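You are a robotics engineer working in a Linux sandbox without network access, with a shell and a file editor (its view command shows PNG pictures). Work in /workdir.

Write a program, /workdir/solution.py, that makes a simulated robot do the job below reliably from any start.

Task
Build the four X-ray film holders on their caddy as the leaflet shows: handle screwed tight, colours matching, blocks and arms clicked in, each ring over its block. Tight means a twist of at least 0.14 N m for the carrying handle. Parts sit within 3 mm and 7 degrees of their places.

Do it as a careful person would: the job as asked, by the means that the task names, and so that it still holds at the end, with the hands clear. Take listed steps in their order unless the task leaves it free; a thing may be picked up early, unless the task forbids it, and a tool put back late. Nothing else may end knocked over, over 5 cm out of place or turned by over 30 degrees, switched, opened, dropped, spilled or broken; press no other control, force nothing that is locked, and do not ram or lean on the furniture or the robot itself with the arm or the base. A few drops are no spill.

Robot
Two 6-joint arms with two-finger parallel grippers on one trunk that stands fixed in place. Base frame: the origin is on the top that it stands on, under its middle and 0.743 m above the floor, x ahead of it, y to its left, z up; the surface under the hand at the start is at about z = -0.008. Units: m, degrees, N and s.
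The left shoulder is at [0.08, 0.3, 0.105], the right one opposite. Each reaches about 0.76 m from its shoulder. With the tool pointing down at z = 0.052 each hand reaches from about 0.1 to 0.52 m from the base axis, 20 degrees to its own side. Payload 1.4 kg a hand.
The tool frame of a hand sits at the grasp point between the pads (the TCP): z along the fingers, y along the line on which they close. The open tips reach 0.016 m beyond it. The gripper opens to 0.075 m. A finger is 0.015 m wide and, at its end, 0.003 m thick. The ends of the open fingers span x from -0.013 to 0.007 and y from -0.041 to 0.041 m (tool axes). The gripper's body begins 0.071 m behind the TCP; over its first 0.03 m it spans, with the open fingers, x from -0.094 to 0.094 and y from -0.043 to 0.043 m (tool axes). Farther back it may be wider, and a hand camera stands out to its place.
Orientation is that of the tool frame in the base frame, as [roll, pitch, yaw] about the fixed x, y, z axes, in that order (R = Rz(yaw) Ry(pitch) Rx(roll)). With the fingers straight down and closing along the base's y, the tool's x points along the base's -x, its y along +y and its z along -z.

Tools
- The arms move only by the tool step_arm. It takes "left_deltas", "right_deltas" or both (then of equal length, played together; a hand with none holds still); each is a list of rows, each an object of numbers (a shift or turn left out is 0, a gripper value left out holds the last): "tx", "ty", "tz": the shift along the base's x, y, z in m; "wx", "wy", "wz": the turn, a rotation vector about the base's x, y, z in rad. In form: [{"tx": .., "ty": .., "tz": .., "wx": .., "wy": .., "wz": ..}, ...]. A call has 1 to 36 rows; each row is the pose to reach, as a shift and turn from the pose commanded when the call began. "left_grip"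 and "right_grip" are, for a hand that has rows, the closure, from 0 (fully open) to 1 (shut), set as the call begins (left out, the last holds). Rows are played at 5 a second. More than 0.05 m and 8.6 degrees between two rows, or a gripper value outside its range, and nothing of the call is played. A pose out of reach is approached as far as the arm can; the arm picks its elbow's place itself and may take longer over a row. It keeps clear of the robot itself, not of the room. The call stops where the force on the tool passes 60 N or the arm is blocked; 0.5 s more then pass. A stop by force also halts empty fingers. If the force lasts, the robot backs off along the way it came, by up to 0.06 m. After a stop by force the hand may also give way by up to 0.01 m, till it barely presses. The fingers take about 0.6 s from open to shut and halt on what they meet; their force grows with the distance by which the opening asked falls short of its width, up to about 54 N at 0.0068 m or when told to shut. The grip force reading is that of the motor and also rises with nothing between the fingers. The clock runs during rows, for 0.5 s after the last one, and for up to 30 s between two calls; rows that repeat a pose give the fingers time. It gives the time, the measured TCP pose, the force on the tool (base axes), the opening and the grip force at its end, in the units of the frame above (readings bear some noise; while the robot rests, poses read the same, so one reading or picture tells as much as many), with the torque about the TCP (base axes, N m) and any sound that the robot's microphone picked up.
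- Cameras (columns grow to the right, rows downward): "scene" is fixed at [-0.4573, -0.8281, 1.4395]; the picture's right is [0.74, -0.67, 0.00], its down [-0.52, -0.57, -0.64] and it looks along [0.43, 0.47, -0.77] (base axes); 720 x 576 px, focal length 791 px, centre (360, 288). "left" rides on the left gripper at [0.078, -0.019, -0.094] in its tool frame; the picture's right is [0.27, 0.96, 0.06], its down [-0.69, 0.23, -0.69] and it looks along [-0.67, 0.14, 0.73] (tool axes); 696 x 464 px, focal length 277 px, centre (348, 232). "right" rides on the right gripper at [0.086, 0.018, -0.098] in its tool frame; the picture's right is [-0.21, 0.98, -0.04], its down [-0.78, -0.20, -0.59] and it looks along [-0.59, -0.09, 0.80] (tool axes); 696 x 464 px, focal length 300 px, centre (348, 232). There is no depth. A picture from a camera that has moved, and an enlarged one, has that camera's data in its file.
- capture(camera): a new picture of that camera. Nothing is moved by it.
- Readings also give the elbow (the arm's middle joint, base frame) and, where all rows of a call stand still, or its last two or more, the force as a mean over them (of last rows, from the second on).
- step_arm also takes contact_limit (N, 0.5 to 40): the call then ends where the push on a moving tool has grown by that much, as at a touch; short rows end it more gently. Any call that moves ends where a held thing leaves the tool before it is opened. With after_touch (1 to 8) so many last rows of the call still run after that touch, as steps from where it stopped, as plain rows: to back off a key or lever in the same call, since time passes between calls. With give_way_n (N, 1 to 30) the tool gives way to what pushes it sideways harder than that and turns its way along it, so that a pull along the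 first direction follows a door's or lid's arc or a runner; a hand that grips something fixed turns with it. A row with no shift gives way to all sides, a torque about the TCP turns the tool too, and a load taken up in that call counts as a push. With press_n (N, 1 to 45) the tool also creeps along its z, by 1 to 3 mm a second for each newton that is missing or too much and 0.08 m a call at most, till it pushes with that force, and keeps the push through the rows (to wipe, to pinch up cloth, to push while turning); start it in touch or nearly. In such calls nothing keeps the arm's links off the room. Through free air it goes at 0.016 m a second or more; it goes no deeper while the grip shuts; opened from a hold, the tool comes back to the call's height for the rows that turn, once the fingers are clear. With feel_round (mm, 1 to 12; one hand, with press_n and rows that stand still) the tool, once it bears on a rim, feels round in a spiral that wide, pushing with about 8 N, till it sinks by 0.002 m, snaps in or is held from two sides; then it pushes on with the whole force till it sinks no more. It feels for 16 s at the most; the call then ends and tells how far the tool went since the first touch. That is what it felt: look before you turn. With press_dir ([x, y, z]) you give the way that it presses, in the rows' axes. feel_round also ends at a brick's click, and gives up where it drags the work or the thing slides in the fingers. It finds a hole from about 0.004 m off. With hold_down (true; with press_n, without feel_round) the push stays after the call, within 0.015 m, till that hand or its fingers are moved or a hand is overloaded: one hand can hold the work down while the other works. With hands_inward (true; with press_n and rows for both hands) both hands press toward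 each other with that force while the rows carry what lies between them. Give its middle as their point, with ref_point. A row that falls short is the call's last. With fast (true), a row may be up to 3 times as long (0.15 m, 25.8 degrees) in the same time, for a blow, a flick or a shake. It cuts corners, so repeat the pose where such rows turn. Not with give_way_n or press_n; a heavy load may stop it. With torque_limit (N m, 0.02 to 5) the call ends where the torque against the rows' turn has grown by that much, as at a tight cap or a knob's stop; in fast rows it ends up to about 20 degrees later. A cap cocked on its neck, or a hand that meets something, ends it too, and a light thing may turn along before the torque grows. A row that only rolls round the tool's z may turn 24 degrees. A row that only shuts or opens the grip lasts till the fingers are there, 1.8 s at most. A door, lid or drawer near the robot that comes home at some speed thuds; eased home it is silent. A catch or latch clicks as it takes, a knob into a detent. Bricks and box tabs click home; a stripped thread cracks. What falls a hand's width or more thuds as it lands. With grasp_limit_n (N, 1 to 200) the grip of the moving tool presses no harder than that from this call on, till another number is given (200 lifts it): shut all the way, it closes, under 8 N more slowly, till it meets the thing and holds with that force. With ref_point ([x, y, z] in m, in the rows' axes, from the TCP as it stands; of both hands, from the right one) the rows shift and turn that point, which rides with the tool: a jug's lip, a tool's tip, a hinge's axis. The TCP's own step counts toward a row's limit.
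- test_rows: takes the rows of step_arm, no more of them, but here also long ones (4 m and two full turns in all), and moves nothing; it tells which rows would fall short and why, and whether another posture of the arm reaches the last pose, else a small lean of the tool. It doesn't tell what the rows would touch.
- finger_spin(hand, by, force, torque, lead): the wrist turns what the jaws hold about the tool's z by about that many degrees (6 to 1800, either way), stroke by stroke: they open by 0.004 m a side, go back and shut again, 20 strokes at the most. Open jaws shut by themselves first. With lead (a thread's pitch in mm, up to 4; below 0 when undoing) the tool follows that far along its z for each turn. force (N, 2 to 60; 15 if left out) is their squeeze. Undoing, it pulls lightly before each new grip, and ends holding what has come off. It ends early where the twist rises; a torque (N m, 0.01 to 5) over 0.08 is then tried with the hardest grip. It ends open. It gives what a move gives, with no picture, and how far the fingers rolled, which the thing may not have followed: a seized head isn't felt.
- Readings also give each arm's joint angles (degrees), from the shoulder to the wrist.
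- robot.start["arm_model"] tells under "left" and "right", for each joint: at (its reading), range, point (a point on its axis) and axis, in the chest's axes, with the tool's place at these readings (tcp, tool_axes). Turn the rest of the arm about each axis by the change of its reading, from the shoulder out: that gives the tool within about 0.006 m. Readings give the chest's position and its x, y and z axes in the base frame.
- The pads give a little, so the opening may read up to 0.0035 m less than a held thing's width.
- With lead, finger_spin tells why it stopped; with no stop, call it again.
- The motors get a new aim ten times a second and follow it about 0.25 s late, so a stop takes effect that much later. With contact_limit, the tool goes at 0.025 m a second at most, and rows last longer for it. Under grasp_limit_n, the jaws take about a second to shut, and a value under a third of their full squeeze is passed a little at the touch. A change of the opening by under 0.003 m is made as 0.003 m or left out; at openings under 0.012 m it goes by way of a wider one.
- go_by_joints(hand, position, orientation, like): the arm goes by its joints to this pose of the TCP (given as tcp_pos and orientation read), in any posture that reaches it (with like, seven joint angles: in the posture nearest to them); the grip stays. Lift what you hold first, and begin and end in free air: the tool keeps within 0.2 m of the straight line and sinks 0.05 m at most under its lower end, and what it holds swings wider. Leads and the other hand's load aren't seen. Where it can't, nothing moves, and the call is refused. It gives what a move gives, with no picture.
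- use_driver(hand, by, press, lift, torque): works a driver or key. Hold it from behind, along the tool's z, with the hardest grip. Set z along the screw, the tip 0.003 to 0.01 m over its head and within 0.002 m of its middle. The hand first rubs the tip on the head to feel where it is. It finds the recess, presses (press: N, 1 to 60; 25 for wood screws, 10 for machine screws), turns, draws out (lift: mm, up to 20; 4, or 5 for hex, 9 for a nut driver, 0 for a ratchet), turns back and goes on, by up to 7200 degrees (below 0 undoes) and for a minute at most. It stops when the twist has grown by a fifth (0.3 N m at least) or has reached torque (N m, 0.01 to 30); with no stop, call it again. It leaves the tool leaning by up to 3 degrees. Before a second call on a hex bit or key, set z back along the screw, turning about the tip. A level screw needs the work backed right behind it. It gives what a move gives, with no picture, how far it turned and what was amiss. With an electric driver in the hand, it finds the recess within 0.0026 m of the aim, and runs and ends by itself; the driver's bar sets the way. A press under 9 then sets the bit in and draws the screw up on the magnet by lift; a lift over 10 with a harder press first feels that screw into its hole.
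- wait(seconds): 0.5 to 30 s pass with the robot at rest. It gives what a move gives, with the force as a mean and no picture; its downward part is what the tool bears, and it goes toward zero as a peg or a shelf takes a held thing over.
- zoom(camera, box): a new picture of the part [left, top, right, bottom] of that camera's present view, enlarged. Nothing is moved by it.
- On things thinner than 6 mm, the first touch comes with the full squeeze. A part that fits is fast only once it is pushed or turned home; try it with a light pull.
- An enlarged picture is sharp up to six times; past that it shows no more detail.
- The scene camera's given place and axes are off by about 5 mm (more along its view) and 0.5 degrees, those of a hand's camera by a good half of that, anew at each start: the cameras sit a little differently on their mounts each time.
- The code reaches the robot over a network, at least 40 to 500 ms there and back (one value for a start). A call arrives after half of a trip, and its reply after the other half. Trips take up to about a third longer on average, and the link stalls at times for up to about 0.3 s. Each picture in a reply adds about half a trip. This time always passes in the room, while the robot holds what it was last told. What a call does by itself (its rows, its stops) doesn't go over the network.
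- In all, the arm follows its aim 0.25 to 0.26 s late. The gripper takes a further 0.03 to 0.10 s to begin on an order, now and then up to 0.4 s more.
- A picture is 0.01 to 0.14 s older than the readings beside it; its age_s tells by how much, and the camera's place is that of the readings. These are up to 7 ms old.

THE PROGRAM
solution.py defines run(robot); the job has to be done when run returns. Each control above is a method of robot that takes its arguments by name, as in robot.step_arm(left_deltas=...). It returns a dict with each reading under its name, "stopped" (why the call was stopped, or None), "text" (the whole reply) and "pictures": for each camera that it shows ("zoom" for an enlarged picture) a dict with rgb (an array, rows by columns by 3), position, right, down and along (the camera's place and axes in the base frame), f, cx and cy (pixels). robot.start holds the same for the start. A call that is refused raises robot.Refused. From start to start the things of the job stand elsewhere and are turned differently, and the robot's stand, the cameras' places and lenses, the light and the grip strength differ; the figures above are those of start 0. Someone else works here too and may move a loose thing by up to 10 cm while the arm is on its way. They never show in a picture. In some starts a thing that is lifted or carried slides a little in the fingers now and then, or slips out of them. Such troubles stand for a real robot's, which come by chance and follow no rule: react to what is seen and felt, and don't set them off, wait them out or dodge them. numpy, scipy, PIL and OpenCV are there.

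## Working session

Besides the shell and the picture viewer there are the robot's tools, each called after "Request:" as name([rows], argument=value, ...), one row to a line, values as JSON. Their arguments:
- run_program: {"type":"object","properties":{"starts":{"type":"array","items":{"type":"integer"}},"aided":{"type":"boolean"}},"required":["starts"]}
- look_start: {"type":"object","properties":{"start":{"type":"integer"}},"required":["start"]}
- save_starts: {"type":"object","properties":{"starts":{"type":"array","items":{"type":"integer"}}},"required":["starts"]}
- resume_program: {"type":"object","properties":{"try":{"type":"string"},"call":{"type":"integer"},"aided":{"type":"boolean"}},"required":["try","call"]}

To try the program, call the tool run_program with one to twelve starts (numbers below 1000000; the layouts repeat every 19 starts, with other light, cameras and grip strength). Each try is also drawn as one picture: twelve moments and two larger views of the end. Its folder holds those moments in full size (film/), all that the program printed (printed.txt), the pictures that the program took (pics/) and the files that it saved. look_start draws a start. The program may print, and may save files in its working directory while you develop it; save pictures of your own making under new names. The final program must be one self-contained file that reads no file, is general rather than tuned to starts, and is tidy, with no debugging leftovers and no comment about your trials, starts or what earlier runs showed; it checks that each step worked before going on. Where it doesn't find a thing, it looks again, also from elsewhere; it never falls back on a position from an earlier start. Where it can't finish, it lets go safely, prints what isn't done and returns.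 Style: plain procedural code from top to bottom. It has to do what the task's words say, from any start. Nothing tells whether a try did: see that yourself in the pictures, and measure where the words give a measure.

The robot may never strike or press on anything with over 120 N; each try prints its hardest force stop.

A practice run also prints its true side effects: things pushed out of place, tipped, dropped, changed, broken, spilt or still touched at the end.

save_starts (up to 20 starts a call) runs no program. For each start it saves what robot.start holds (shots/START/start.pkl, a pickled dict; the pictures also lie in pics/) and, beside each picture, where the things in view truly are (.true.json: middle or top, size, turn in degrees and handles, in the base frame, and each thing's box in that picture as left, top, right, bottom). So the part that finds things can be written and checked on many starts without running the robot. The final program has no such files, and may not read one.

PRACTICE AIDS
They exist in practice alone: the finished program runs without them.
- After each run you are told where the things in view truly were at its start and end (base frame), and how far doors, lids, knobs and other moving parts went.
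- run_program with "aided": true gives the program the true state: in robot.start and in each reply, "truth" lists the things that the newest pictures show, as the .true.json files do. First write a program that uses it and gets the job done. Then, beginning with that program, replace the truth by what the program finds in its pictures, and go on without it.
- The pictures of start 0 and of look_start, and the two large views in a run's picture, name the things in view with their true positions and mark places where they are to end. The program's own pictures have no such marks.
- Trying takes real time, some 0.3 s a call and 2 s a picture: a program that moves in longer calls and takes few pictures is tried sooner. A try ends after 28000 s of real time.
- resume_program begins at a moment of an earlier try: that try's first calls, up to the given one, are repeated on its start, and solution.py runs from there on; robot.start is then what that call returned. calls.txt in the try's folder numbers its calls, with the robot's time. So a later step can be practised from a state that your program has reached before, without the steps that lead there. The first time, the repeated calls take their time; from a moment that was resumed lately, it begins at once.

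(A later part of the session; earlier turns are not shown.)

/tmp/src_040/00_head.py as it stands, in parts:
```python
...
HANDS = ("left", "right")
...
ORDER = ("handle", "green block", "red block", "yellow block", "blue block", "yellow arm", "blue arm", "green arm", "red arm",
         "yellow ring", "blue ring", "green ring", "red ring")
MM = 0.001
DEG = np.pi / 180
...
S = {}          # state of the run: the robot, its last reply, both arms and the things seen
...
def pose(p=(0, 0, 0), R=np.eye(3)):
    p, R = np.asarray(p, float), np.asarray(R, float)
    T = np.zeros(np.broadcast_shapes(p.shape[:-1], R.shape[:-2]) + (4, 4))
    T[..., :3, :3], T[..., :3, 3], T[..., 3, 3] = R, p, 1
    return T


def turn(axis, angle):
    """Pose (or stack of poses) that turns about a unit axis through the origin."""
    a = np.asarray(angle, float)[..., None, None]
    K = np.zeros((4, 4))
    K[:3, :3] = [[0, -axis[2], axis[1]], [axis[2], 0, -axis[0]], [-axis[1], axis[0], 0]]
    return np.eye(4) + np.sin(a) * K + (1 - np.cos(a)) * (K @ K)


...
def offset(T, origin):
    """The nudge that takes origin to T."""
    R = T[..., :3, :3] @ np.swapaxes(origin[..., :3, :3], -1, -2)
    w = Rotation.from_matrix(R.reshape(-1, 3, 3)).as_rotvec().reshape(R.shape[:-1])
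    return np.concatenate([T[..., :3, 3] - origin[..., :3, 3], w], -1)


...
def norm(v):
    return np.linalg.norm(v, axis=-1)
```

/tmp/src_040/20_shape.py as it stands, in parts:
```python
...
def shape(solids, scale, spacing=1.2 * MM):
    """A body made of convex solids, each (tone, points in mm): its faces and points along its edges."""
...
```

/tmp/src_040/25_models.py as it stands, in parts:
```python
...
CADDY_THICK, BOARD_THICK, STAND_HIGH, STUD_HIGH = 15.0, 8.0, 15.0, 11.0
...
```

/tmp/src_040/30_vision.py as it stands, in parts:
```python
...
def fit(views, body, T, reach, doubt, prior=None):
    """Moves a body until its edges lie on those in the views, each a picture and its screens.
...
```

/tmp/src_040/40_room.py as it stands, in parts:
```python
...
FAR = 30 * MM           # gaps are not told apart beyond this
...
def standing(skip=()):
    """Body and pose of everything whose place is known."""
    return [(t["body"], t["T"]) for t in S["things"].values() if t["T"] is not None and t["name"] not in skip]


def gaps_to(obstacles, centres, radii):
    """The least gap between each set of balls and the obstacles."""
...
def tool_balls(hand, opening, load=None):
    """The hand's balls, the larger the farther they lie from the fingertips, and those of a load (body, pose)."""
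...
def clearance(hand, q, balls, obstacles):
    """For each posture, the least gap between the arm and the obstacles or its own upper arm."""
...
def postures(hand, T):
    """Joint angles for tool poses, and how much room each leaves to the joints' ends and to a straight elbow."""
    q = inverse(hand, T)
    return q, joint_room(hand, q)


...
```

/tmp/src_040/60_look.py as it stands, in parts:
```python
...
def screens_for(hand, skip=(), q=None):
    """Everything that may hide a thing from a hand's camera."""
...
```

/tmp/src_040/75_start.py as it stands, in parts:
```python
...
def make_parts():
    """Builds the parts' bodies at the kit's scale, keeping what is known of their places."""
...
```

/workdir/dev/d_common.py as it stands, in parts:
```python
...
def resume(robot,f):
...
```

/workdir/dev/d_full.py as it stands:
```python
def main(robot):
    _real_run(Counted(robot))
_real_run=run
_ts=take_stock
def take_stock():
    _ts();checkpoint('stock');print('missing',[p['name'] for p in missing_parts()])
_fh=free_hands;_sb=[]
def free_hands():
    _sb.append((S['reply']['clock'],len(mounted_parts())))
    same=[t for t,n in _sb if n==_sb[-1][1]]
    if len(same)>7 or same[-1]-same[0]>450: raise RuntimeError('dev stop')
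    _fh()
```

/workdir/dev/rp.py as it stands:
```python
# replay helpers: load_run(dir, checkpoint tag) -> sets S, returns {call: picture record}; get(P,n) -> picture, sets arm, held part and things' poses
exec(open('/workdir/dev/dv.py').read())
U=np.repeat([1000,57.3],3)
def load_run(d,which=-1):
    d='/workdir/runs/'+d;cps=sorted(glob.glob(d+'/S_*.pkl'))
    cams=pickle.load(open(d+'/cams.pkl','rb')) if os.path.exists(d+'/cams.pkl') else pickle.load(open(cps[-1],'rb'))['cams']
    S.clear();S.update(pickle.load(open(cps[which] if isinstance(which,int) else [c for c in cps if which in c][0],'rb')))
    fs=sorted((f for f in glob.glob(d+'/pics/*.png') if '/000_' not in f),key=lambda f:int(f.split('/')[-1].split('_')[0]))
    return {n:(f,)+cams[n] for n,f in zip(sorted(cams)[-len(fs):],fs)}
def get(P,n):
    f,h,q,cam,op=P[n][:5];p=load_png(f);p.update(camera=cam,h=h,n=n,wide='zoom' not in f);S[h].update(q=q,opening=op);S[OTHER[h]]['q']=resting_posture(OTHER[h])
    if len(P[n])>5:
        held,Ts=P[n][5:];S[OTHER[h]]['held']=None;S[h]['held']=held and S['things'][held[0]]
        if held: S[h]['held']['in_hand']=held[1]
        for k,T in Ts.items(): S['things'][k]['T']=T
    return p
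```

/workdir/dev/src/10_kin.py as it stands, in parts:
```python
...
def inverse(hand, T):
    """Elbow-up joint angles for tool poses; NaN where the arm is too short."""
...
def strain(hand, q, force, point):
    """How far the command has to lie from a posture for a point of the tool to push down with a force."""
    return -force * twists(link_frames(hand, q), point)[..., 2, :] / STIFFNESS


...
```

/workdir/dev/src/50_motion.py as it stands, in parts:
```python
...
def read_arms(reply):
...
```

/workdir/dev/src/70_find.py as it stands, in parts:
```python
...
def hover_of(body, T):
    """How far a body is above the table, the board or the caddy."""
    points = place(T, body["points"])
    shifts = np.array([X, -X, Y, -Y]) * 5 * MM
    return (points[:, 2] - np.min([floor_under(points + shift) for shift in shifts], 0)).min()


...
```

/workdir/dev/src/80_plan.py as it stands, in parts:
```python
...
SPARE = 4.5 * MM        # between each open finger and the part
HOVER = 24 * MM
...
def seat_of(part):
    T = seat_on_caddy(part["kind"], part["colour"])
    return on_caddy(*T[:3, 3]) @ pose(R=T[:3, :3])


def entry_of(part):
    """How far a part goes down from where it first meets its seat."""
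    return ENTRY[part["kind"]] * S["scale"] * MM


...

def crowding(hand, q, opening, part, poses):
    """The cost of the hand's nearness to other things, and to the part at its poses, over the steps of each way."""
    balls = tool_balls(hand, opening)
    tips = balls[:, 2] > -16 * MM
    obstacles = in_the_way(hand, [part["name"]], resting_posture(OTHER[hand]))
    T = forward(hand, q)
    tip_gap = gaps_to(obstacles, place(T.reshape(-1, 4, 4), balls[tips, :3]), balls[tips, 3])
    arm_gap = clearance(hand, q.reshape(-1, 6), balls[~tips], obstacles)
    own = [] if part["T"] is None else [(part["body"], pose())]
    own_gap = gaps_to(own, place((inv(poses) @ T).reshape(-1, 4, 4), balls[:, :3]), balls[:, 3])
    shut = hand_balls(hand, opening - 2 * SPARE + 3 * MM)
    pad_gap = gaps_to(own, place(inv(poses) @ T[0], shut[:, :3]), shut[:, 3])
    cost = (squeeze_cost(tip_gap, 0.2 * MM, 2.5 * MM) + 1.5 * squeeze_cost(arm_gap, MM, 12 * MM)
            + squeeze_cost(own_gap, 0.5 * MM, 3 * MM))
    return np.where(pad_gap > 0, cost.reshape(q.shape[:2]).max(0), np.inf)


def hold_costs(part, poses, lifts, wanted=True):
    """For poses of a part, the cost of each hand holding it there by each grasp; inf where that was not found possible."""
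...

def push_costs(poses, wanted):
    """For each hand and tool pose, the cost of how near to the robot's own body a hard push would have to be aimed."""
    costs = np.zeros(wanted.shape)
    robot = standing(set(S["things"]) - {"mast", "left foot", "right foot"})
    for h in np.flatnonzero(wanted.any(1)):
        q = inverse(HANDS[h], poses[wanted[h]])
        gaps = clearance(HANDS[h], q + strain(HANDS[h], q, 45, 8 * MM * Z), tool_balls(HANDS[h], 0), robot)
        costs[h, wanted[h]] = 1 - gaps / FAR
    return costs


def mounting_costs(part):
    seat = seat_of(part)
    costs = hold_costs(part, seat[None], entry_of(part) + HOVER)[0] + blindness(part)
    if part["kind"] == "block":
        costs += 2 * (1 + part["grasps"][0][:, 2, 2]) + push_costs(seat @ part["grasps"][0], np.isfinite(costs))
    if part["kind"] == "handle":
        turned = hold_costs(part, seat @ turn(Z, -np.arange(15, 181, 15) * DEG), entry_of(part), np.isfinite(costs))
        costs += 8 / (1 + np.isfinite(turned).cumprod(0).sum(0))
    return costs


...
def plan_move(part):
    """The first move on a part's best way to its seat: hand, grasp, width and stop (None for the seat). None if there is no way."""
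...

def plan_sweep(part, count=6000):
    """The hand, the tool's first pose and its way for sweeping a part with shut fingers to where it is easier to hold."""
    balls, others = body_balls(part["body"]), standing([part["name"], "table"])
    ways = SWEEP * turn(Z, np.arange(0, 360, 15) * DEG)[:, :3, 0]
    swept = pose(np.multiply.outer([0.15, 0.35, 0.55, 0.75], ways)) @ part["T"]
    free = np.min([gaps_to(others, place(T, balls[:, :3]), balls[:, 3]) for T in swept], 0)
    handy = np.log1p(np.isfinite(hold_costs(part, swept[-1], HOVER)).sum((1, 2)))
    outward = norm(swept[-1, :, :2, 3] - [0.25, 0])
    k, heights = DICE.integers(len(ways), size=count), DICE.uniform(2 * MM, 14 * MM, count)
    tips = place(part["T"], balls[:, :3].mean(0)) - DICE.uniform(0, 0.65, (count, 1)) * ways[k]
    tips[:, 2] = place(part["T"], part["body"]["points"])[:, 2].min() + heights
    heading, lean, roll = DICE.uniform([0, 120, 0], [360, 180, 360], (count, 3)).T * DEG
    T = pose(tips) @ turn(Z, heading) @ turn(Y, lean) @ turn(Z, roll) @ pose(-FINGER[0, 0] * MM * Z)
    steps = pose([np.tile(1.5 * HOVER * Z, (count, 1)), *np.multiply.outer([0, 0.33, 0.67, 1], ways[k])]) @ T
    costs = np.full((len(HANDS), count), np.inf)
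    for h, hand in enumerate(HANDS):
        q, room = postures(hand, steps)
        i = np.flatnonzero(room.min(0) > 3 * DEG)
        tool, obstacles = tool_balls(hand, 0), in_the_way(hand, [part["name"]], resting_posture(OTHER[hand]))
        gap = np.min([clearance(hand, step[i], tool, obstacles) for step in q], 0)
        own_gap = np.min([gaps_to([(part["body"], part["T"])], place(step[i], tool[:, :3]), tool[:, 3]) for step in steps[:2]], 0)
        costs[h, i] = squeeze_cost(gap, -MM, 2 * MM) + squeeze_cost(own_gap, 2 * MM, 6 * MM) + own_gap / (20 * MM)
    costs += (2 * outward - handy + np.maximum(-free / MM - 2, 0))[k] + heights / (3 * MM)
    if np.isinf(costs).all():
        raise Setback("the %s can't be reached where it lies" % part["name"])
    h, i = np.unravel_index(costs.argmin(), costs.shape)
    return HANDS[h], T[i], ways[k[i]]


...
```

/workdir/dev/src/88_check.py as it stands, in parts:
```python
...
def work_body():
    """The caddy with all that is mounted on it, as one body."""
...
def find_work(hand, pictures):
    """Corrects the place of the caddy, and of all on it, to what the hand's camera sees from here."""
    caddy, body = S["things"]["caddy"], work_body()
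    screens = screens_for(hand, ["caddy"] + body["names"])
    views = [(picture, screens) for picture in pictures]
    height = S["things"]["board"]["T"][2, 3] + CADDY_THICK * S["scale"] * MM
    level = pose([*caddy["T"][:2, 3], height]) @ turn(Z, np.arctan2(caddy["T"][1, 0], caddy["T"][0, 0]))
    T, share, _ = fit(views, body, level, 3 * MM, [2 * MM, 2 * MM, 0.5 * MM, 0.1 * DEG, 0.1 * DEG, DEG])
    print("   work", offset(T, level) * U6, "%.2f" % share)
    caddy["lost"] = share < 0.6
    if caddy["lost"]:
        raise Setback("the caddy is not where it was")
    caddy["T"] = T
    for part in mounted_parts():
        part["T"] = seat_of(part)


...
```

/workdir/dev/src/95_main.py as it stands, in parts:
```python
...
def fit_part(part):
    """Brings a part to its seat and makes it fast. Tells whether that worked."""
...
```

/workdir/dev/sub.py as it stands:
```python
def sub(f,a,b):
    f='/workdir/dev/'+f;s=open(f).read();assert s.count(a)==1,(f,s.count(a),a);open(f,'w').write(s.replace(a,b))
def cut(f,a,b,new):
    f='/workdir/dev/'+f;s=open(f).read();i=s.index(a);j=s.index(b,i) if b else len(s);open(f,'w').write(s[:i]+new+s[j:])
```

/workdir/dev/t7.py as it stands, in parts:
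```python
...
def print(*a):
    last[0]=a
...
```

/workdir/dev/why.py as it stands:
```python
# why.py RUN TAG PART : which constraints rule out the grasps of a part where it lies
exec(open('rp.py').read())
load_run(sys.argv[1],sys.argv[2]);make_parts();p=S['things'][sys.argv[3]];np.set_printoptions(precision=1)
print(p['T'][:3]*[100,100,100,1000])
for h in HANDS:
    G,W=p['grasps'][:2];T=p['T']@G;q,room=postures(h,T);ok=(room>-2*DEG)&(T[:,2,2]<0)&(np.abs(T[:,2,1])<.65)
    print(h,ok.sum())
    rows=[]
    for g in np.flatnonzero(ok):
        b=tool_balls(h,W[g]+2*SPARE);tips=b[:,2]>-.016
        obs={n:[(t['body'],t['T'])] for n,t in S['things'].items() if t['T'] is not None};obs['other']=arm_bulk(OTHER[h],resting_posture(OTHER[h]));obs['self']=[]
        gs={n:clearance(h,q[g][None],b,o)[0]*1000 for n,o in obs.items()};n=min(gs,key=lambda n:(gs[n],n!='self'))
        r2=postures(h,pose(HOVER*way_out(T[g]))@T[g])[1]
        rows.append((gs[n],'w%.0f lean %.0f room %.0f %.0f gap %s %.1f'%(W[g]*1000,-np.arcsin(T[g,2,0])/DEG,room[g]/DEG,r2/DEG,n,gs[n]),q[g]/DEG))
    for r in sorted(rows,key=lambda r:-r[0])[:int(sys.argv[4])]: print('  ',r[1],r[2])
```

```bash
cd /workdir/dev && python3 - <<'EOF'
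from sub import *
cut('src/80_plan.py','def push_costs(poses, wanted):','def mounting_costs(part):','''def push_costs(poses, wanted):
    """For each hand and tool pose, the cost of pushing hard there."""
    costs = np.zeros(wanted.shape)
    for h in np.flatnonzero(wanted.any(1)):
        costs[h, wanted[h]] = guard_costs(HANDS[h], inverse(HANDS[h], poses[wanted[h]]), 0, 45)
    return costs


''')
sub('src/80_plan.py','def crowding(hand, q, opening, part, poses):','''def guard_costs(hand, q, opening, force):
    """The cost of how near to the robot's own body, where it cuts rows short, the command for a push has to lie."""
    robot = standing(set(S["things"]) - {"mast", "left foot", "right foot"})
    gaps = clearance(hand, q + strain(hand, q, force, 8 * MM * Z), tool_balls(hand, opening), robot)
    return 2 * (1 - gaps / FAR) ** 2


def crowding(hand, q, opening, part, poses):''')
sub('src/80_plan.py','cost.reshape(q.shape[:2]).max(0), np.inf)','cost.reshape(q.shape[:2]).max(0) + guard_costs(hand, q[0], opening, 5), np.inf)')
sub('src/80_plan.py','''    costs = np.full((len(HANDS), count), np.inf)
    for h, hand in enumerate(HANDS):
        q, room = postures(hand, steps)
        i = np.flatnonzero(room.min(0) > 3 * DEG)
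''','''    tracks = tips[:, None] + np.linspace(0, 0.4, 12)[:, None] * ways[k, None] + MM * Z
    meets_part = gaps_to([(part["body"], part["T"])], tracks, 0) < 0
    costs = np.full((len(HANDS), count), np.inf)
    for h, hand in enumerate(HANDS):
        q, room = postures(hand, steps)
        i = np.flatnonzero(meets_part & (room.min(0) > 3 * DEG))
''')
sub('src/80_plan.py','def plan_sweep(part, count=6000):','def plan_sweep(part, count=12000):')
EOF
grep -n "def push_costs" -A12 src/80_plan.py; cat bench_plan.py; ls ../runs/043_start22/S_07*
```

```text
136:def push_costs(poses, wanted):
137-    """For each hand and tool pose, the cost of pushing hard there."""
138-    costs = np.zeros(wanted.shape)
139-    for h in np.flatnonzero(wanted.any(1)):
140-        costs[h, wanted[h]] = guard_costs(HANDS[h], inverse(HANDS[h], poses[wanted[h]]), 0, 45)
141-    return costs
142-
143-
144-def mounting_costs(part):
145-    seat = seat_of(part)
146-    costs = hold_costs(part, seat[None], entry_of(part) + HOVER)[0] + blindness(part)
147-    if part["kind"] == "block":
148-        costs += 2 * (1 + part["grasps"][0][:, 2, 2]) + push_costs(seat @ part["grasps"][0], np.isfinite(costs))
exec(open('/workdir/dev/rp.py').read())
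def gdesc(G,w,T):
    t=T@G;return 'w%.0f lean%+.0f'%(w/S['scale']*1000,-np.arcsin(t[2,0])/DEG)
for d in sys.argv[1:]:
    load_run(d,'stock');make_parts();print(d)
    for n in ORDER:
        p=S['things'][n];out=[];t0=time.time()
        for k in range(5):
            if p['T'] is None: break
            try: h,G,w,stop=plan_move(p)
            except Setback as e: out.append(str(e));break
            to=seat_of(p) if stop is None else stop['release']
            out.append('%s %s>%s %s[%.1f %.1f|%.1f %.1f]'%(h[0],gdesc(G,w,p['T']),gdesc(G,w,to).split('lean')[1],'' if stop is None else stop['stand'] or 'tbl(%d,%d,t%d)'%(*to[:2,3]*100,norm(offset(to,stop['rest'])[3:])/DEG+.5),*S['dev'][:4]))
            if stop is None: break
            p['T']=stop['rest']
        p['T']=seat_of(p);print('  %-12s %2.0fs'%(n,time.time()-t0),'; '.join(out),flush=True)
../runs/043_start22/S_0707_blue_arm.pkl
../runs/043_start22/S_0707_green_arm.pkl
../runs/043_start22/S_0723_green_arm.pkl
../runs/043_start22/S_0730_green_arm.pkl
../runs/043_start22/S_0736_green_arm.pkl
../runs/043_start22/S_0742_green_arm.pkl
../runs/043_start22/S_0752_green_arm.pkl
../runs/043_start22/S_0763_green_arm.pkl
../runs/043_start22/S_0771_green_arm.pkl
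../runs/043_start22/S_0778_green_arm.pkl
../runs/043_start22/S_0788_green_arm.pkl
```

```bash
cd /workdir/dev && cat > bench_guard.py <<'EOF'
exec(open('/workdir/dev/rp.py').read())
mode=sys.argv[1];_gc=guard_costs
if mode=='old':
    def guard_costs(h,q,o,f): return _gc(h,q,o,f)*(f>10)
gap=lambda h,T,w:FAR*(1-np.sqrt(_gc(h,inverse(h,T[None]),w+2*SPARE,5)[0]/2))*1000
tot=0;t0=time.time()
for d in sys.argv[2:]:
    load_run(d,'stock');make_parts();out=[];moves=0
    for n in ORDER:
        p=S['things'][n]
        for k in range(5):
            if p['T'] is None: break
            try: mv=plan_move(p)
            except Setback as e: out.append(str(e));break
            if mv is None: out.append(n+' NONE');break
            h,G,w,stop=mv;moves+=1
            to=seat_of(p) if stop is None else stop['release']
            a,b=gap(h,p['T']@G,w),gap(h,to@G,w)
            if a<10: out.append('%s pick%d %.0f'%(n,k,a))
            if b<10: out.append('%s put%d %.0f'%(n,k,b))
            if stop is None: break
            p['T']=stop['rest']
        p['T']=seat_of(p)
    tot+=moves;print(d[4:],moves,'; '.join(out),flush=True)
print(mode,tot,time.time()-t0)
EOF
R=$(cd ../runs; ls -d 043_*); export OMP_NUM_THREADS=1 OPENBLAS_NUM_THREADS=1; (timeout 570 python3 bench_guard.py old $R > /tmp/a.txt 2>&1 & timeout 570 python3 bench_guard.py new $R > /tmp/b.txt 2>&1; wait); cat /tmp/a.txt /tmp/b.txt
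```

```text
start1 22 blue block put0 -3
start12 20 
start14 20 blue ring NONE; green ring pick0 -1
start200 20 red arm put0 8; blue ring put0 10
start22 19 blue arm pick1 7; red arm NONE
start24 19 
start25 20 blue block pick0 10; red arm put0 2
start36 20 red block pick0 -15
start55 21 
start67 20 
start74 25 blue block pick2 2; red arm pick1 9; red arm put2 9
start8 22 
old 248 355.23263597488403
start1 22 
start12 20 
start14 21 yellow arm pick1 1; blue ring NONE
start200 20 
start22 19 red arm NONE
start24 19 
start25 20 blue block pick0 10; green arm pick1 7
start36 21 
start55 21 
start67 20 
start74 25 
start8 21 
new 249 384.29670572280884
```

```bash
cd /workdir/dev && grep -n "begin blue ring" -A14 ../runs/043_start14/log.txt | cut -c1-150; grep -c sweep ../runs/0[34]*/log.txt | grep -v ":0"; cat why2.py | head -40; cat > t8.py <<'EOF'
exec(open('rp.py').read())
for d,n in (('043_start22','red arm'),('043_start14','blue ring')):
    load_run(d,'stock');make_parts()
    for m in ORDER[:ORDER.index(n)]: S['things'][m]['T']=seat_of(S['things'][m])
    p=S['things'][n];print(d,p['T'][:3].round(3),hover_of(p['body'],p['T']))
    for k in range(3):
        first=hold_costs(p,p['T'][None],HOVER+entry_of(p)*(p['kind']=='arm'))[0];print(np.isfinite(first).sum(1),first.min(),np.isfinite(mounting_costs(p)).sum(1),plan_move(p) is None)
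    for k,t in S['things'].items():
        if t['T'] is not None and norm((t['T']-p['T'])[:3,3])<.13: print(k,(t['T'][:3,3]*1000).round())
EOF
python3 t8.py
```

```text
403:1567 1322 555   begin blue ring
404-1573 1329 558   fit ['blue ring'] 0.97 0.83 [388.36 443.63  -2.26] up [-0.04  0.15  0.99]
405-1576 1334 560   fit ['blue ring'] 0.96 0.00 [388.56 443.63  -2.53] up [-0.04  0.15  0.99]
406-1577 1334 560   plan left w14 lean +24>+23 SEAT [0.2 0.4|0.2 0.2]
407-1581 1339 562   fit ['blue ring'] 0.97 0.00 [388.31 444.    -1.74] up [-0.04  0.15  0.99]
408-1581 1339 562    seen [-0.18  0.4   1.06 -0.13  0.27  0.04] open 22.4 22.2
409-1585 1343 563    line [ 1.27 -0.2   2.07] [-0.37  0.38  0.8  -0.57  0.66  0.46] [ 1.34 -0.83 -3.14  4.08 -1.73 -1.44]
410-1587 1346 564    line [-0.48 -0.66 -0.55] [-0.17  0.55  0.35 -0.26  0.28  0.33] [ 1.34 -0.83 -3.14  4.08 -1.73 -1.44]
411-1588 1348 565    down [ 0.43  0.22  4.91  0.46 -0.09 -0.42]
412-1588 1349 566    down [-0.24 -0.48  1.52  0.5  -0.12 -0.47]
413-1589 1351 567    down [-0.25 -0.3   0.32  0.54 -0.16 -0.45]
414-1591 1352 568    shut [-0.34 -0.5   0.02  0.51 -0.19 -0.46] open 12.2 13.2
415-1605 1360 573    hand [-0.15  0.08  1.44 -0.06 -0.84 -0.69] 0.93 6
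416-1605 1360 573    work [-0.65 -0.23 -0.11  0.    0.08  0.16] 0.92
417-1610 1366 574    line [-0.06  0.03 -4.04] [-0.42 -0.59  0.31 -0.31  0.5   0.43] [ 1.12  0.53 -4.71  4.19 -1.7  -1.68]
../runs/030_start25/log.txt:1
../runs/032_start44/log.txt:2
../runs/032_start46/log.txt:3
../runs/032_start50/log.txt:1
../runs/032_start52/log.txt:1
../runs/032_start55/log.txt:17
../runs/037_start214/log.txt:1
../runs/037_start47/log.txt:1
../runs/043_start22/log.txt:2
# why2.py x SEED PART N : as why.py in a synthetic world
exec(open('/workdir/dev/bench_syn.py').read())
def why(p,N):
  np.set_printoptions(precision=1)
  print(p['name'],(p['T'][:3]*[100,100,100,1000]).round().tolist())
  for h in HANDS:
    G,W=p['grasps'][:2];T=p['T']@G;q,room=postures(h,T);ok=(room>-2*DEG)&(T[:,2,2]<0)&(np.abs(T[:,2,1])<.65)
    print(h,ok.sum())
    rows=[]
    for g in np.flatnonzero(ok):
        b=tool_balls(h,W[g]+2*SPARE)
        obs={n:[(t['body'],t['T'])] for n,t in S['things'].items() if t['T'] is not None};obs['other']=arm_bulk(OTHER[h],resting_posture(OTHER[h]));obs['self']=[]
        gs={n:clearance(h,q[g][None],b,o)[0]*1000 for n,o in obs.items()};n=min(gs,key=lambda n:(gs[n],n!='self'))
        r2=postures(h,pose(HOVER*way_out(T[g]))@T[g])[1]
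        rows.append((gs[n],'w%.0f lean %.0f room %.0f %.0f gap %s %.1f'%(W[g]*1000,-np.arcsin(T[g,2,0])/DEG,room[g]/DEG,r2/DEG,n,gs[n]),(q[g]/DEG).round()))
    for r in sorted(rows,key=lambda r:-r[0])[:N]: print('  ',r[1],r[2])
if sys.argv[1]=='x':
  for seed in sys.argv[2].split(','):
    world(int(seed))
    for n in ORDER:
        p=S['things'][n]
        if p['T'] is not None and np.isinf(hold_costs(p,p['T'][None],HOVER+entry_of(p)*(p['kind']=='arm'))).all(): why(p,int(sys.argv[3]))
        p['T']=seat_of(p)
043_start22 [[ 0.28 -0.01 -0.96  0.45]
 [ 0.96 -0.08  0.28  0.21]
 [-0.08 -1.   -0.01  0.  ]] -0.00500076890356126
[0 0] inf [131 108] True
[0 0] inf [131 108] True
[0 0] inf [131 108] True
stand 0 [411. 183.  15.]
stand 1 [479. 177.  15.]
red arm [452. 209.   4.]
043_start14 [[-0.93  0.36 -0.02  0.39]
 [ 0.36  0.92 -0.16  0.44]
 [-0.04 -0.15 -0.99  0.  ]] -0.005548277308380693
[0 0] inf [87  6] True
[0 0] inf [87  6] True
[0 0] inf [87  6] True
blue ring [387. 444.   3.]
```

```bash
cd /workdir/dev && grep -E " work |SETBACK| cal " ../runs/043_start24/log.txt | grep -B1 -A2 "caddy is not" | cut -c10-120; grep " cal " ../runs/043_start24/log.txt | cut -c10-100; cat > t8.py <<'EOF'
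exec(open('rp.py').read())
P=load_run('043_start24')
for n in (219,346,622,694,748):
    ns=[k for k in (n-1,n) if k in P];pics=[get(P,k) for k in ns];h=pics[0]['h']
    for t in S['things'].values():
        if 'kind' in t: t['mounted']=t['T'] is not None and norm((t['T']-seat_of(t))[:3,3])<1e-4
    caddy, body = S["things"]["caddy"], work_body()
    screens = screens_for(h, ["caddy"] + body["names"]);views=[(p,screens) for p in pics]
    height = S["things"]["board"]["T"][2, 3] + CADDY_THICK * S["scale"] * MM
    level = pose([*caddy["T"][:2, 3], height]) @ turn(Z, np.arctan2(caddy["T"][1, 0], caddy["T"][0, 0]))
    for r in (3,5,8):
        T, share, _ = fit(views, body, level, r * MM, [2 * MM, 2 * MM, 0.5 * MM, 0.1 * DEG, 0.1 * DEG, DEG]);print(n,h,r,offset(T,level)*U,'%.2f'%share)
EOF
python3 t8.py
```

```text
 219    work [ 1.82 -1.36 -0.45 -0.03 -0.   -0.45] 0.47
 219 SETBACK the caddy is not where it was
 232    work [-0.41 -0.09 -0.53  0.    0.01  0.01] 0.97
 244    work [-1.09  2.59 -0.6   0.01  0.08  0.05] 0.95

 346    work [-0.13 -0.88 -0.21 -0.04  0.01 -0.25] 0.37
 346 SETBACK the caddy is not where it was
 358    work [-0.14 -0.48 -0.44 -0.    0.05 -0.15] 0.98
 360 SETBACK the yellow arm lies otherwise than it did

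 622    work [-0.    1.5  -0.03 -0.01  0.02  0.5 ] 0.36
 622 SETBACK the caddy is not where it was
 634    work [-0.13 -0.37 -0.24 -0.    0.02 -0.04] 0.95
 646    work [-2.76 -0.02 -1.    0.12 -0.01  0.42] 0.97

 694    work [ 1.82  0.27 -0.15 -0.03 -0.03 -0.19] 0.47
 694 SETBACK the caddy is not where it was
 707    work [-0.06  0.01  0.23  0.01 -0.06 -0.03] 0.85
 710 SETBACK the green ring lies otherwise than it did

 748    work [ 0.27 -1.94  0.23 -0.   -0.    0.07] 0.38
 748 SETBACK the caddy is not where it was
 761    work [-0.04  0.35 -0.27  0.03 -0.02 -0.  ] 0.86
 773    work [ 0.47 -0.79 -0.34 -0.    0.04 -0.02] 0.89
   9   cal 1 [279.87  86.16  17.17] 0.9700 1.6
  12   cal 2 [285.92  92.81  12.35] 0.9906 1.5
  15   cal 3 [286.38  93.67  12.23] 0.9927 1.6
  19   cal 4 [289.36  95.36  12.08] 0.9943 2.1
  22   cal 5 [287.53  94.59  10.94] 0.9932 2.6
  25   cal 6 [288.14  95.06  11.36] 0.9922 2.6
  82   cal 7 [288.72  94.96  11.18] 0.9927 2.6
  88   cal 8 [289.66  94.4   11.57] 0.9932 2.5
  92   cal 9 [289.51  94.18  11.57] 0.9935 2.5
  95   cal 10 [289.62  94.22  11.93] 0.9930 5.7
219 right 3 [ 2.34 -1.18 -0.5  -0.04 -0.02 -0.68] 0.54
219 right 5 [ 3.52 -1.48 -0.34 -0.02 -0.01 -0.04] 0.93
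219 right 8 [ 3.53 -1.47 -0.34 -0.02 -0.01 -0.05] 0.93
346 right 3 [-0.13 -0.88 -0.21 -0.04  0.01 -0.25] 0.37
346 right 5 [ 4.11 -0.73 -0.2  -0.07  0.04 -0.11] 0.97
346 right 8 [ 4.11 -0.73 -0.2  -0.07  0.04 -0.11] 0.97
622 right 3 [-0.    1.5  -0.03 -0.01  0.02  0.5 ] 0.36
622 right 5 [ 3.56  2.27 -0.31 -0.08  0.07 -0.23] 0.94
622 right 8 [ 3.54  2.31 -0.34 -0.09  0.07 -0.25] 0.94
694 right 3 [ 1.55  0.23 -0.12 -0.03 -0.02 -0.12] 0.42
694 right 5 [ 4.28  0.41 -0.28 -0.06 -0.02  0.1 ] 0.91
694 right 8 [ 4.28  0.4  -0.28 -0.06 -0.02  0.1 ] 0.91
748 left 3 [ 0.17 -1.92  0.24 -0.    0.    0.11] 0.37
748 left 5 [-3.54 -2.17  0.46 -0.03 -0.01 -0.07] 0.83
748 left 8 [-3.53 -2.18  0.47 -0.03 -0.01 -0.08] 0.83
```

```bash
cd /workdir/dev && python3 - <<'EOF'
from sub import *
sub('src/88_check.py','''    T, share, _ = fit(views, body, level, 3 * MM, [2 * MM, 2 * MM, 0.5 * MM, 0.1 * DEG, 0.1 * DEG, DEG])
''','''    doubt = [2 * MM, 2 * MM, 0.5 * MM, 0.1 * DEG, 0.1 * DEG, DEG]
    fits = [fit(views, body, level, 3 * MM, doubt)]
    if fits[0][1] < 0.8:
        fits.append(fit(views, body, level, 6 * MM, doubt))
    T, share, _ = max(fits, key=lambda f: f[1])
''')
EOF
cat > d_sw2.py <<'EOF'
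def main(robot):
    resume(robot,'043_start22/S_0742_green*');read_arms(robot.start)
    p=S['things']['green arm'];p['failures']=[('right',p['grasps'][0][0])]*3
    print(fit_part(p))
EOF
./mk d_sw2.py; grep -c . ../runs/043_start22/calls.txt; sed -n 738,744p ../runs/043_start22/calls.txt
```

```text
798
738 1210.5 s zoom
739 1213.3 s step_arm
740 1214.5 s step_arm
741 1215.3 s go_by_joints
742 1216.5 s step_arm
743 1218.2 s step_arm
744 1218.2 s zoom
```

Request:
resume_program(try="043_start22", call=742, aided=true)

```text
start 22: the program ran to its end; ended at 1376 s after 81 calls; force stops 0; side effects: the hand isn't clear of xr arm green; picture: runs/045_start22/film.png
truly, at the start (base frame, m): blue aiming ring middle [0.351, 0.321, 0.007], turned -96.0 degrees; yellow aiming ring middle [0.399, -0.394, 0.007], turned 78.0 degrees; red aiming ring middle [0.132, 0.17, -0.001], turned 21.0 degrees; green aiming ring middle [0.251, -0.444, 0.004], turned -169.0 degrees; carrying handle middle [0.448, 0.112, 0.064], turned -46.0 degrees; blue bite block middle [0.166, 0.26, 0.004], turned -121.0 degrees; blue aiming arm middle [0.537, 0.318, 0.004], turned 71.0 degrees; yellow bite block middle [0.323, -0.289, 0.016], turned 144.0 degrees; yellow aiming arm middle [0.481, -0.338, 0.005], turned -31.0 degrees; red bite block middle [0.243, -0.275, 0.016], turned 90.0 degrees; red aiming arm middle [0.417, 0.239, 0.007], turned -106.0 degrees; green bite block middle [0.24, 0.07, 0.016], turned -166.0 degrees; green aiming arm middle [0.367, -0.295, 0.006], turned 117.0 degrees; film holder work board middle [0.36, -0.045, 0.004], turned -95.0 degrees; holder caddy middle [0.362, -0.018, 0.013], turned -95.0 degrees; leaflet middle [0.613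, -0.069, 0.125], turned -95.0 degrees
truly, at the end (base frame, m): blue aiming ring middle [0.351, 0.321, 0.007], turned -96.0 degrees; yellow aiming ring middle [0.399, -0.394, 0.007], turned 78.0 degrees; red aiming ring middle [0.132, 0.17, -0.001], turned 21.0 degrees; green aiming ring middle [0.251, -0.445, 0.004], turned -169.0 degrees; carrying handle middle [0.362, -0.018, 0.078], turned 144.0 degrees; blue bite block middle [0.413, 0.03, 0.029], turned -96.0 degrees; blue aiming arm middle [0.416, 0.056, 0.084], turned -96.0 degrees; yellow bite block middle [0.402, -0.076, 0.029], turned -96.0 degrees; yellow aiming arm middle [0.4, -0.102, 0.084], turned -96.0 degrees; red bite block middle [0.322, 0.039, 0.029], turned -96.0 degrees; red aiming arm middle [0.417, 0.24, 0.007], turned -106.0 degrees; green bite block middle [0.312, -0.067, 0.029], turned -96.0 degrees; green aiming arm middle [0.309, -0.093, 0.084], turned -97.0 degrees; film holder work board middle [0.36, -0.045, 0.004], turned -95.0 degrees; holder caddy middle [0.362, -0.018, 0.013], turned -96.0 degrees; leaflet middle [0.613, -0.069, 0.125], turned -95.0 degrees
```

```bash
cd /workdir/dev && cp /tmp/final_040.py ../solution.py; grep -E "plan|sweep|fit|SETB|!!|True" ../runs/045_start22/log.txt | cut -c10-130; echo; ./lg 043_start200 196 208; ./lg 043_start1 214 226; ./lg 043_start25 215 230; ./lg 043_start74 622 640
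```

```text
 744   fit ['green arm'] 0.93 0.52 [147.76 -94.07   0.55] up [-0.07  1.    0.02]
 746   fit ['green arm'] 0.93 0.00 [147.54 -94.07   0.7 ] up [-0.07  1.   -0.  ]
 746   sweep left [ 129.04 -120.9     7.06] [22.  82.1  0. ] [ 0.05 -0.09 -0.99]
 757   fit ['green arm'] 0.97 0.23 [154.   -31.36   1.09] up [-0.08  1.    0.  ]
 759   fit ['green arm'] 0.88 0.00 [154.1  -30.6    0.22] up [-0.08  1.   -0.  ]
 759   plan right w11 lean +37>-52 stand 2 [2.0 4.2|0.6 0.5]
 761   fit ['green arm'] 0.98 0.00 [155.9  -31.91   1.44] up [-0.08  1.    0.  ]
 784   plan right w11 lean +0>-0 SEAT [0.3 0.5|0.1 0.5]
 787   fit ['green arm'] 0.94 0.00 [ 379.53 -291.95   15.22] up [-0.1   0.    0.99]
 813   fit ['green arm'] 0.95 0.00 [311.19 -75.21  45.99] up [0. 0. 1.]
 821    !! {'heard': 'snap'}
 823 True

196 line [-0.23 -0.08 -0.18] [-0.41 -0.31 -0.45 0.32 0.54 0.73] [ 1.06 0.37 -4.78 4.38 -1.69 -1.75]
198 work [ 0.54 -0.23 -0.01 -0.07 0.01 -0.1 ] 0.91
198 miss [-0.87 0.08 8.06] [ 0.05 -0.06 0.37]
199 in [ 0.02 0.2 0.91 0.21 -0.03 0.22] [-1.3, -1.7, 1.0]
200 push 12 [-2.13 0.19 -3.16 -0.18 0.52 0.53] [-0.5, 1.6, 13.2]
201 push 22 [-4.49 -0.89 -6.59 -0.87 1.01 1.01] [0.0, -1.1, 20.9]
202 push 30 [ -6.72 -2.19 -14.87 -1.82 1.56 1.39] [0.0, 2.9, 27.7]
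203 push 37 [ -8.03 -1.88 -17.18 -1.95 1.82 1.73] [-0.4, -1.6, 35.2]
204 !! {'stopped': 'stopped in row 7 (right hand): the arm was blocked; the commanded pose is now the measured one'}
204 !! {'heard': 'snap'}
204 !! {'stopped in row 7 (right hand)': 'the arm was blocked; the commanded pose is now the measured one'}
205 sync right
215 work [-0.07 0.07 0.26 -0.09 -0.01 0.05] 0.97
215 miss [ 0.36 -0.59 8.89] [0.04 0.08 0.02]
216 in [ 0.3 0.53 1.47 0.33 0.29 -0.13] [0.2, -2.1, 6.5]
217 push 12 [-0.43 -2.09 -1.22 -0.53 -0.07 -0.24] [2.1, 0.3, 12.4]
218 push 22 [-2.79 -4.67 -6.26 -1.52 0.68 -0.22] [0.0, 0.5, 18.5]
219 push 30 [-3.72 -6.77 -8.93 -2.11 0.93 -0.26] [-1.1, -0.2, 26.2]
220 push 37 [-3.39 -7.9 -9.52 -2.37 0.83 -0.35] [-0.6, 0.1, 33.5]
221 !! {'stopped': 'stopped in row 7 (right hand): the arm was blocked; the commanded pose is now the measured one'}
221 !! {'heard': 'snap'}
221 !! {'stopped in row 7 (right hand)': 'the arm was blocked; the commanded pose is now the measured one'}
222 sync right
226 The green block has clicked in.
226 begin red block
226 plan left w13 lean +38>+38 SEAT [0.2 1.1|0.0 0.1]
215 The red block has clicked in.
215 begin yellow block
215 plan right w13 lean +8>+23 SEAT [0.0 1.6|0.0 0.0]
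217 fit ['yellow block'] 1.00 0.00 [ 521.04 -208.73 -4.84] up [-0. -0.26 0.97]
217 seen [-1.24 -0.58 1.53 0.48 0.13 -0.11] open 21.3 21.4
218 line [-0.54 -1.58 -4.57] [-0.17 -0.69 0.76 -0.64 0.34 0.27] [ 1.1 0.2 -4.45 4.25 -1.7 -1.7 ]
219 line [-0.27 0.6 -2.74] [-0.41 -0.8 0.64 -0.48 0.65 0.23] [ 1.1 0.2 -4.45 4.25 -1.7 -1.7 ]
220 down [-0.39 0.2 5.4 -0.3 0.26 0. ]
221 down [ 1.32 0.06 2.17 -0.26 -0.14 0. ]
222 down [-0.09 -0.33 -2.75 -0.25 0.18 -0.03]
223 shut [-0.1 -0.24 -3.11 -0.06 -0.08 -0.08] open 15.2 12.4
223 SETBACK the yellow block is not in the fingers as it should be
226 hand [-0.43 -2.22 -1.11 0.56 0.18 -0.66] 1.00 6
227 line [ 0.6 -0.85 -0.54] [-0.19 0.37 0.41 -0.44 0.55 -0.39] [ 1.03 -1.9 -3.24 5.17 -1.69 1.63]
228 put [ 0.71 0.14 1.67 0.08 0.04 -0.33]
622 line [ 0.29 -0.64 -0.09] [ 0.37 -0.26 0.73 -0.79 -0.25 0.2 ] [ 1.15 -0.55 -3.93 4.47 -1.73 1.74]
623 line [-0.87 1.14 -1.88] [ 0.14 -0.08 0.34 -0.69 -0.07 -0.15] [ 1.15 -0.55 -3.93 4.47 -1.73 1.74]
624 line [ 0.16 -0.14 0.05] [ 0.15 -0.04 0.44 -0.64 -0.05 0.08] [ 1.15 -0.55 -3.93 4.47 -1.73 1.74]
626 hand [ 0.19 -0.08 -0.18 0.42 -0.34 0.21] 0.92 6
626 work [ 0.13 -0.03 0.25 -0.07 0.03 -0.09] 0.95
626 miss [-0.26 -0.29 15.85] [-0.33 -0.44 -0.25]
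627 in [-1.27 -0.25 1.32 -0.34 -0.54 -0.29] [-2.9, 0.5, 7.4]
628 push 8 [-1.83 -0.48 -3.02 0.22 0.73 0.09] [0.9, -0.1, 7.9]
629 !! row 1 (row 1: the arm would meet the robot's body; short by 0.003 m and 1.0 degrees)
630 sync left
635 fit ['red arm'] 0.94 0.00 [286.3 223.95 49.12] up [-0.04 -0.01 1. ]
635 seat [-0.8 0.23 1.76 -1.99 -0.38 0.85]
637 work [-2.41 0.24 -0.5 0. 0. 0.29] 0.94
638 line [-1.06 0.63 0.36] [-0.58 0.51 0.51 -0.75 0.72 -0.73] [ 1.14 -0.84 -3.49 4.32 -1.7 1.74]
639 line [ 1.52 -0.79 0.52] [-0.62 0.36 0.71 -0.47 0.7 -0.69] [ 1.14 -0.84 -3.49 4.32 -1.7 1.74]
640 line [ 0.11 0.38 -1.16] [-0.51 0.33 0.36 -0.26 0.47 -0.57] [ 1.14 -0.84 -3.49 4.32 -1.7 1.74]
```

```bash
cd /workdir/dev; ./mk d_full.py
```

```text
(no output)
```

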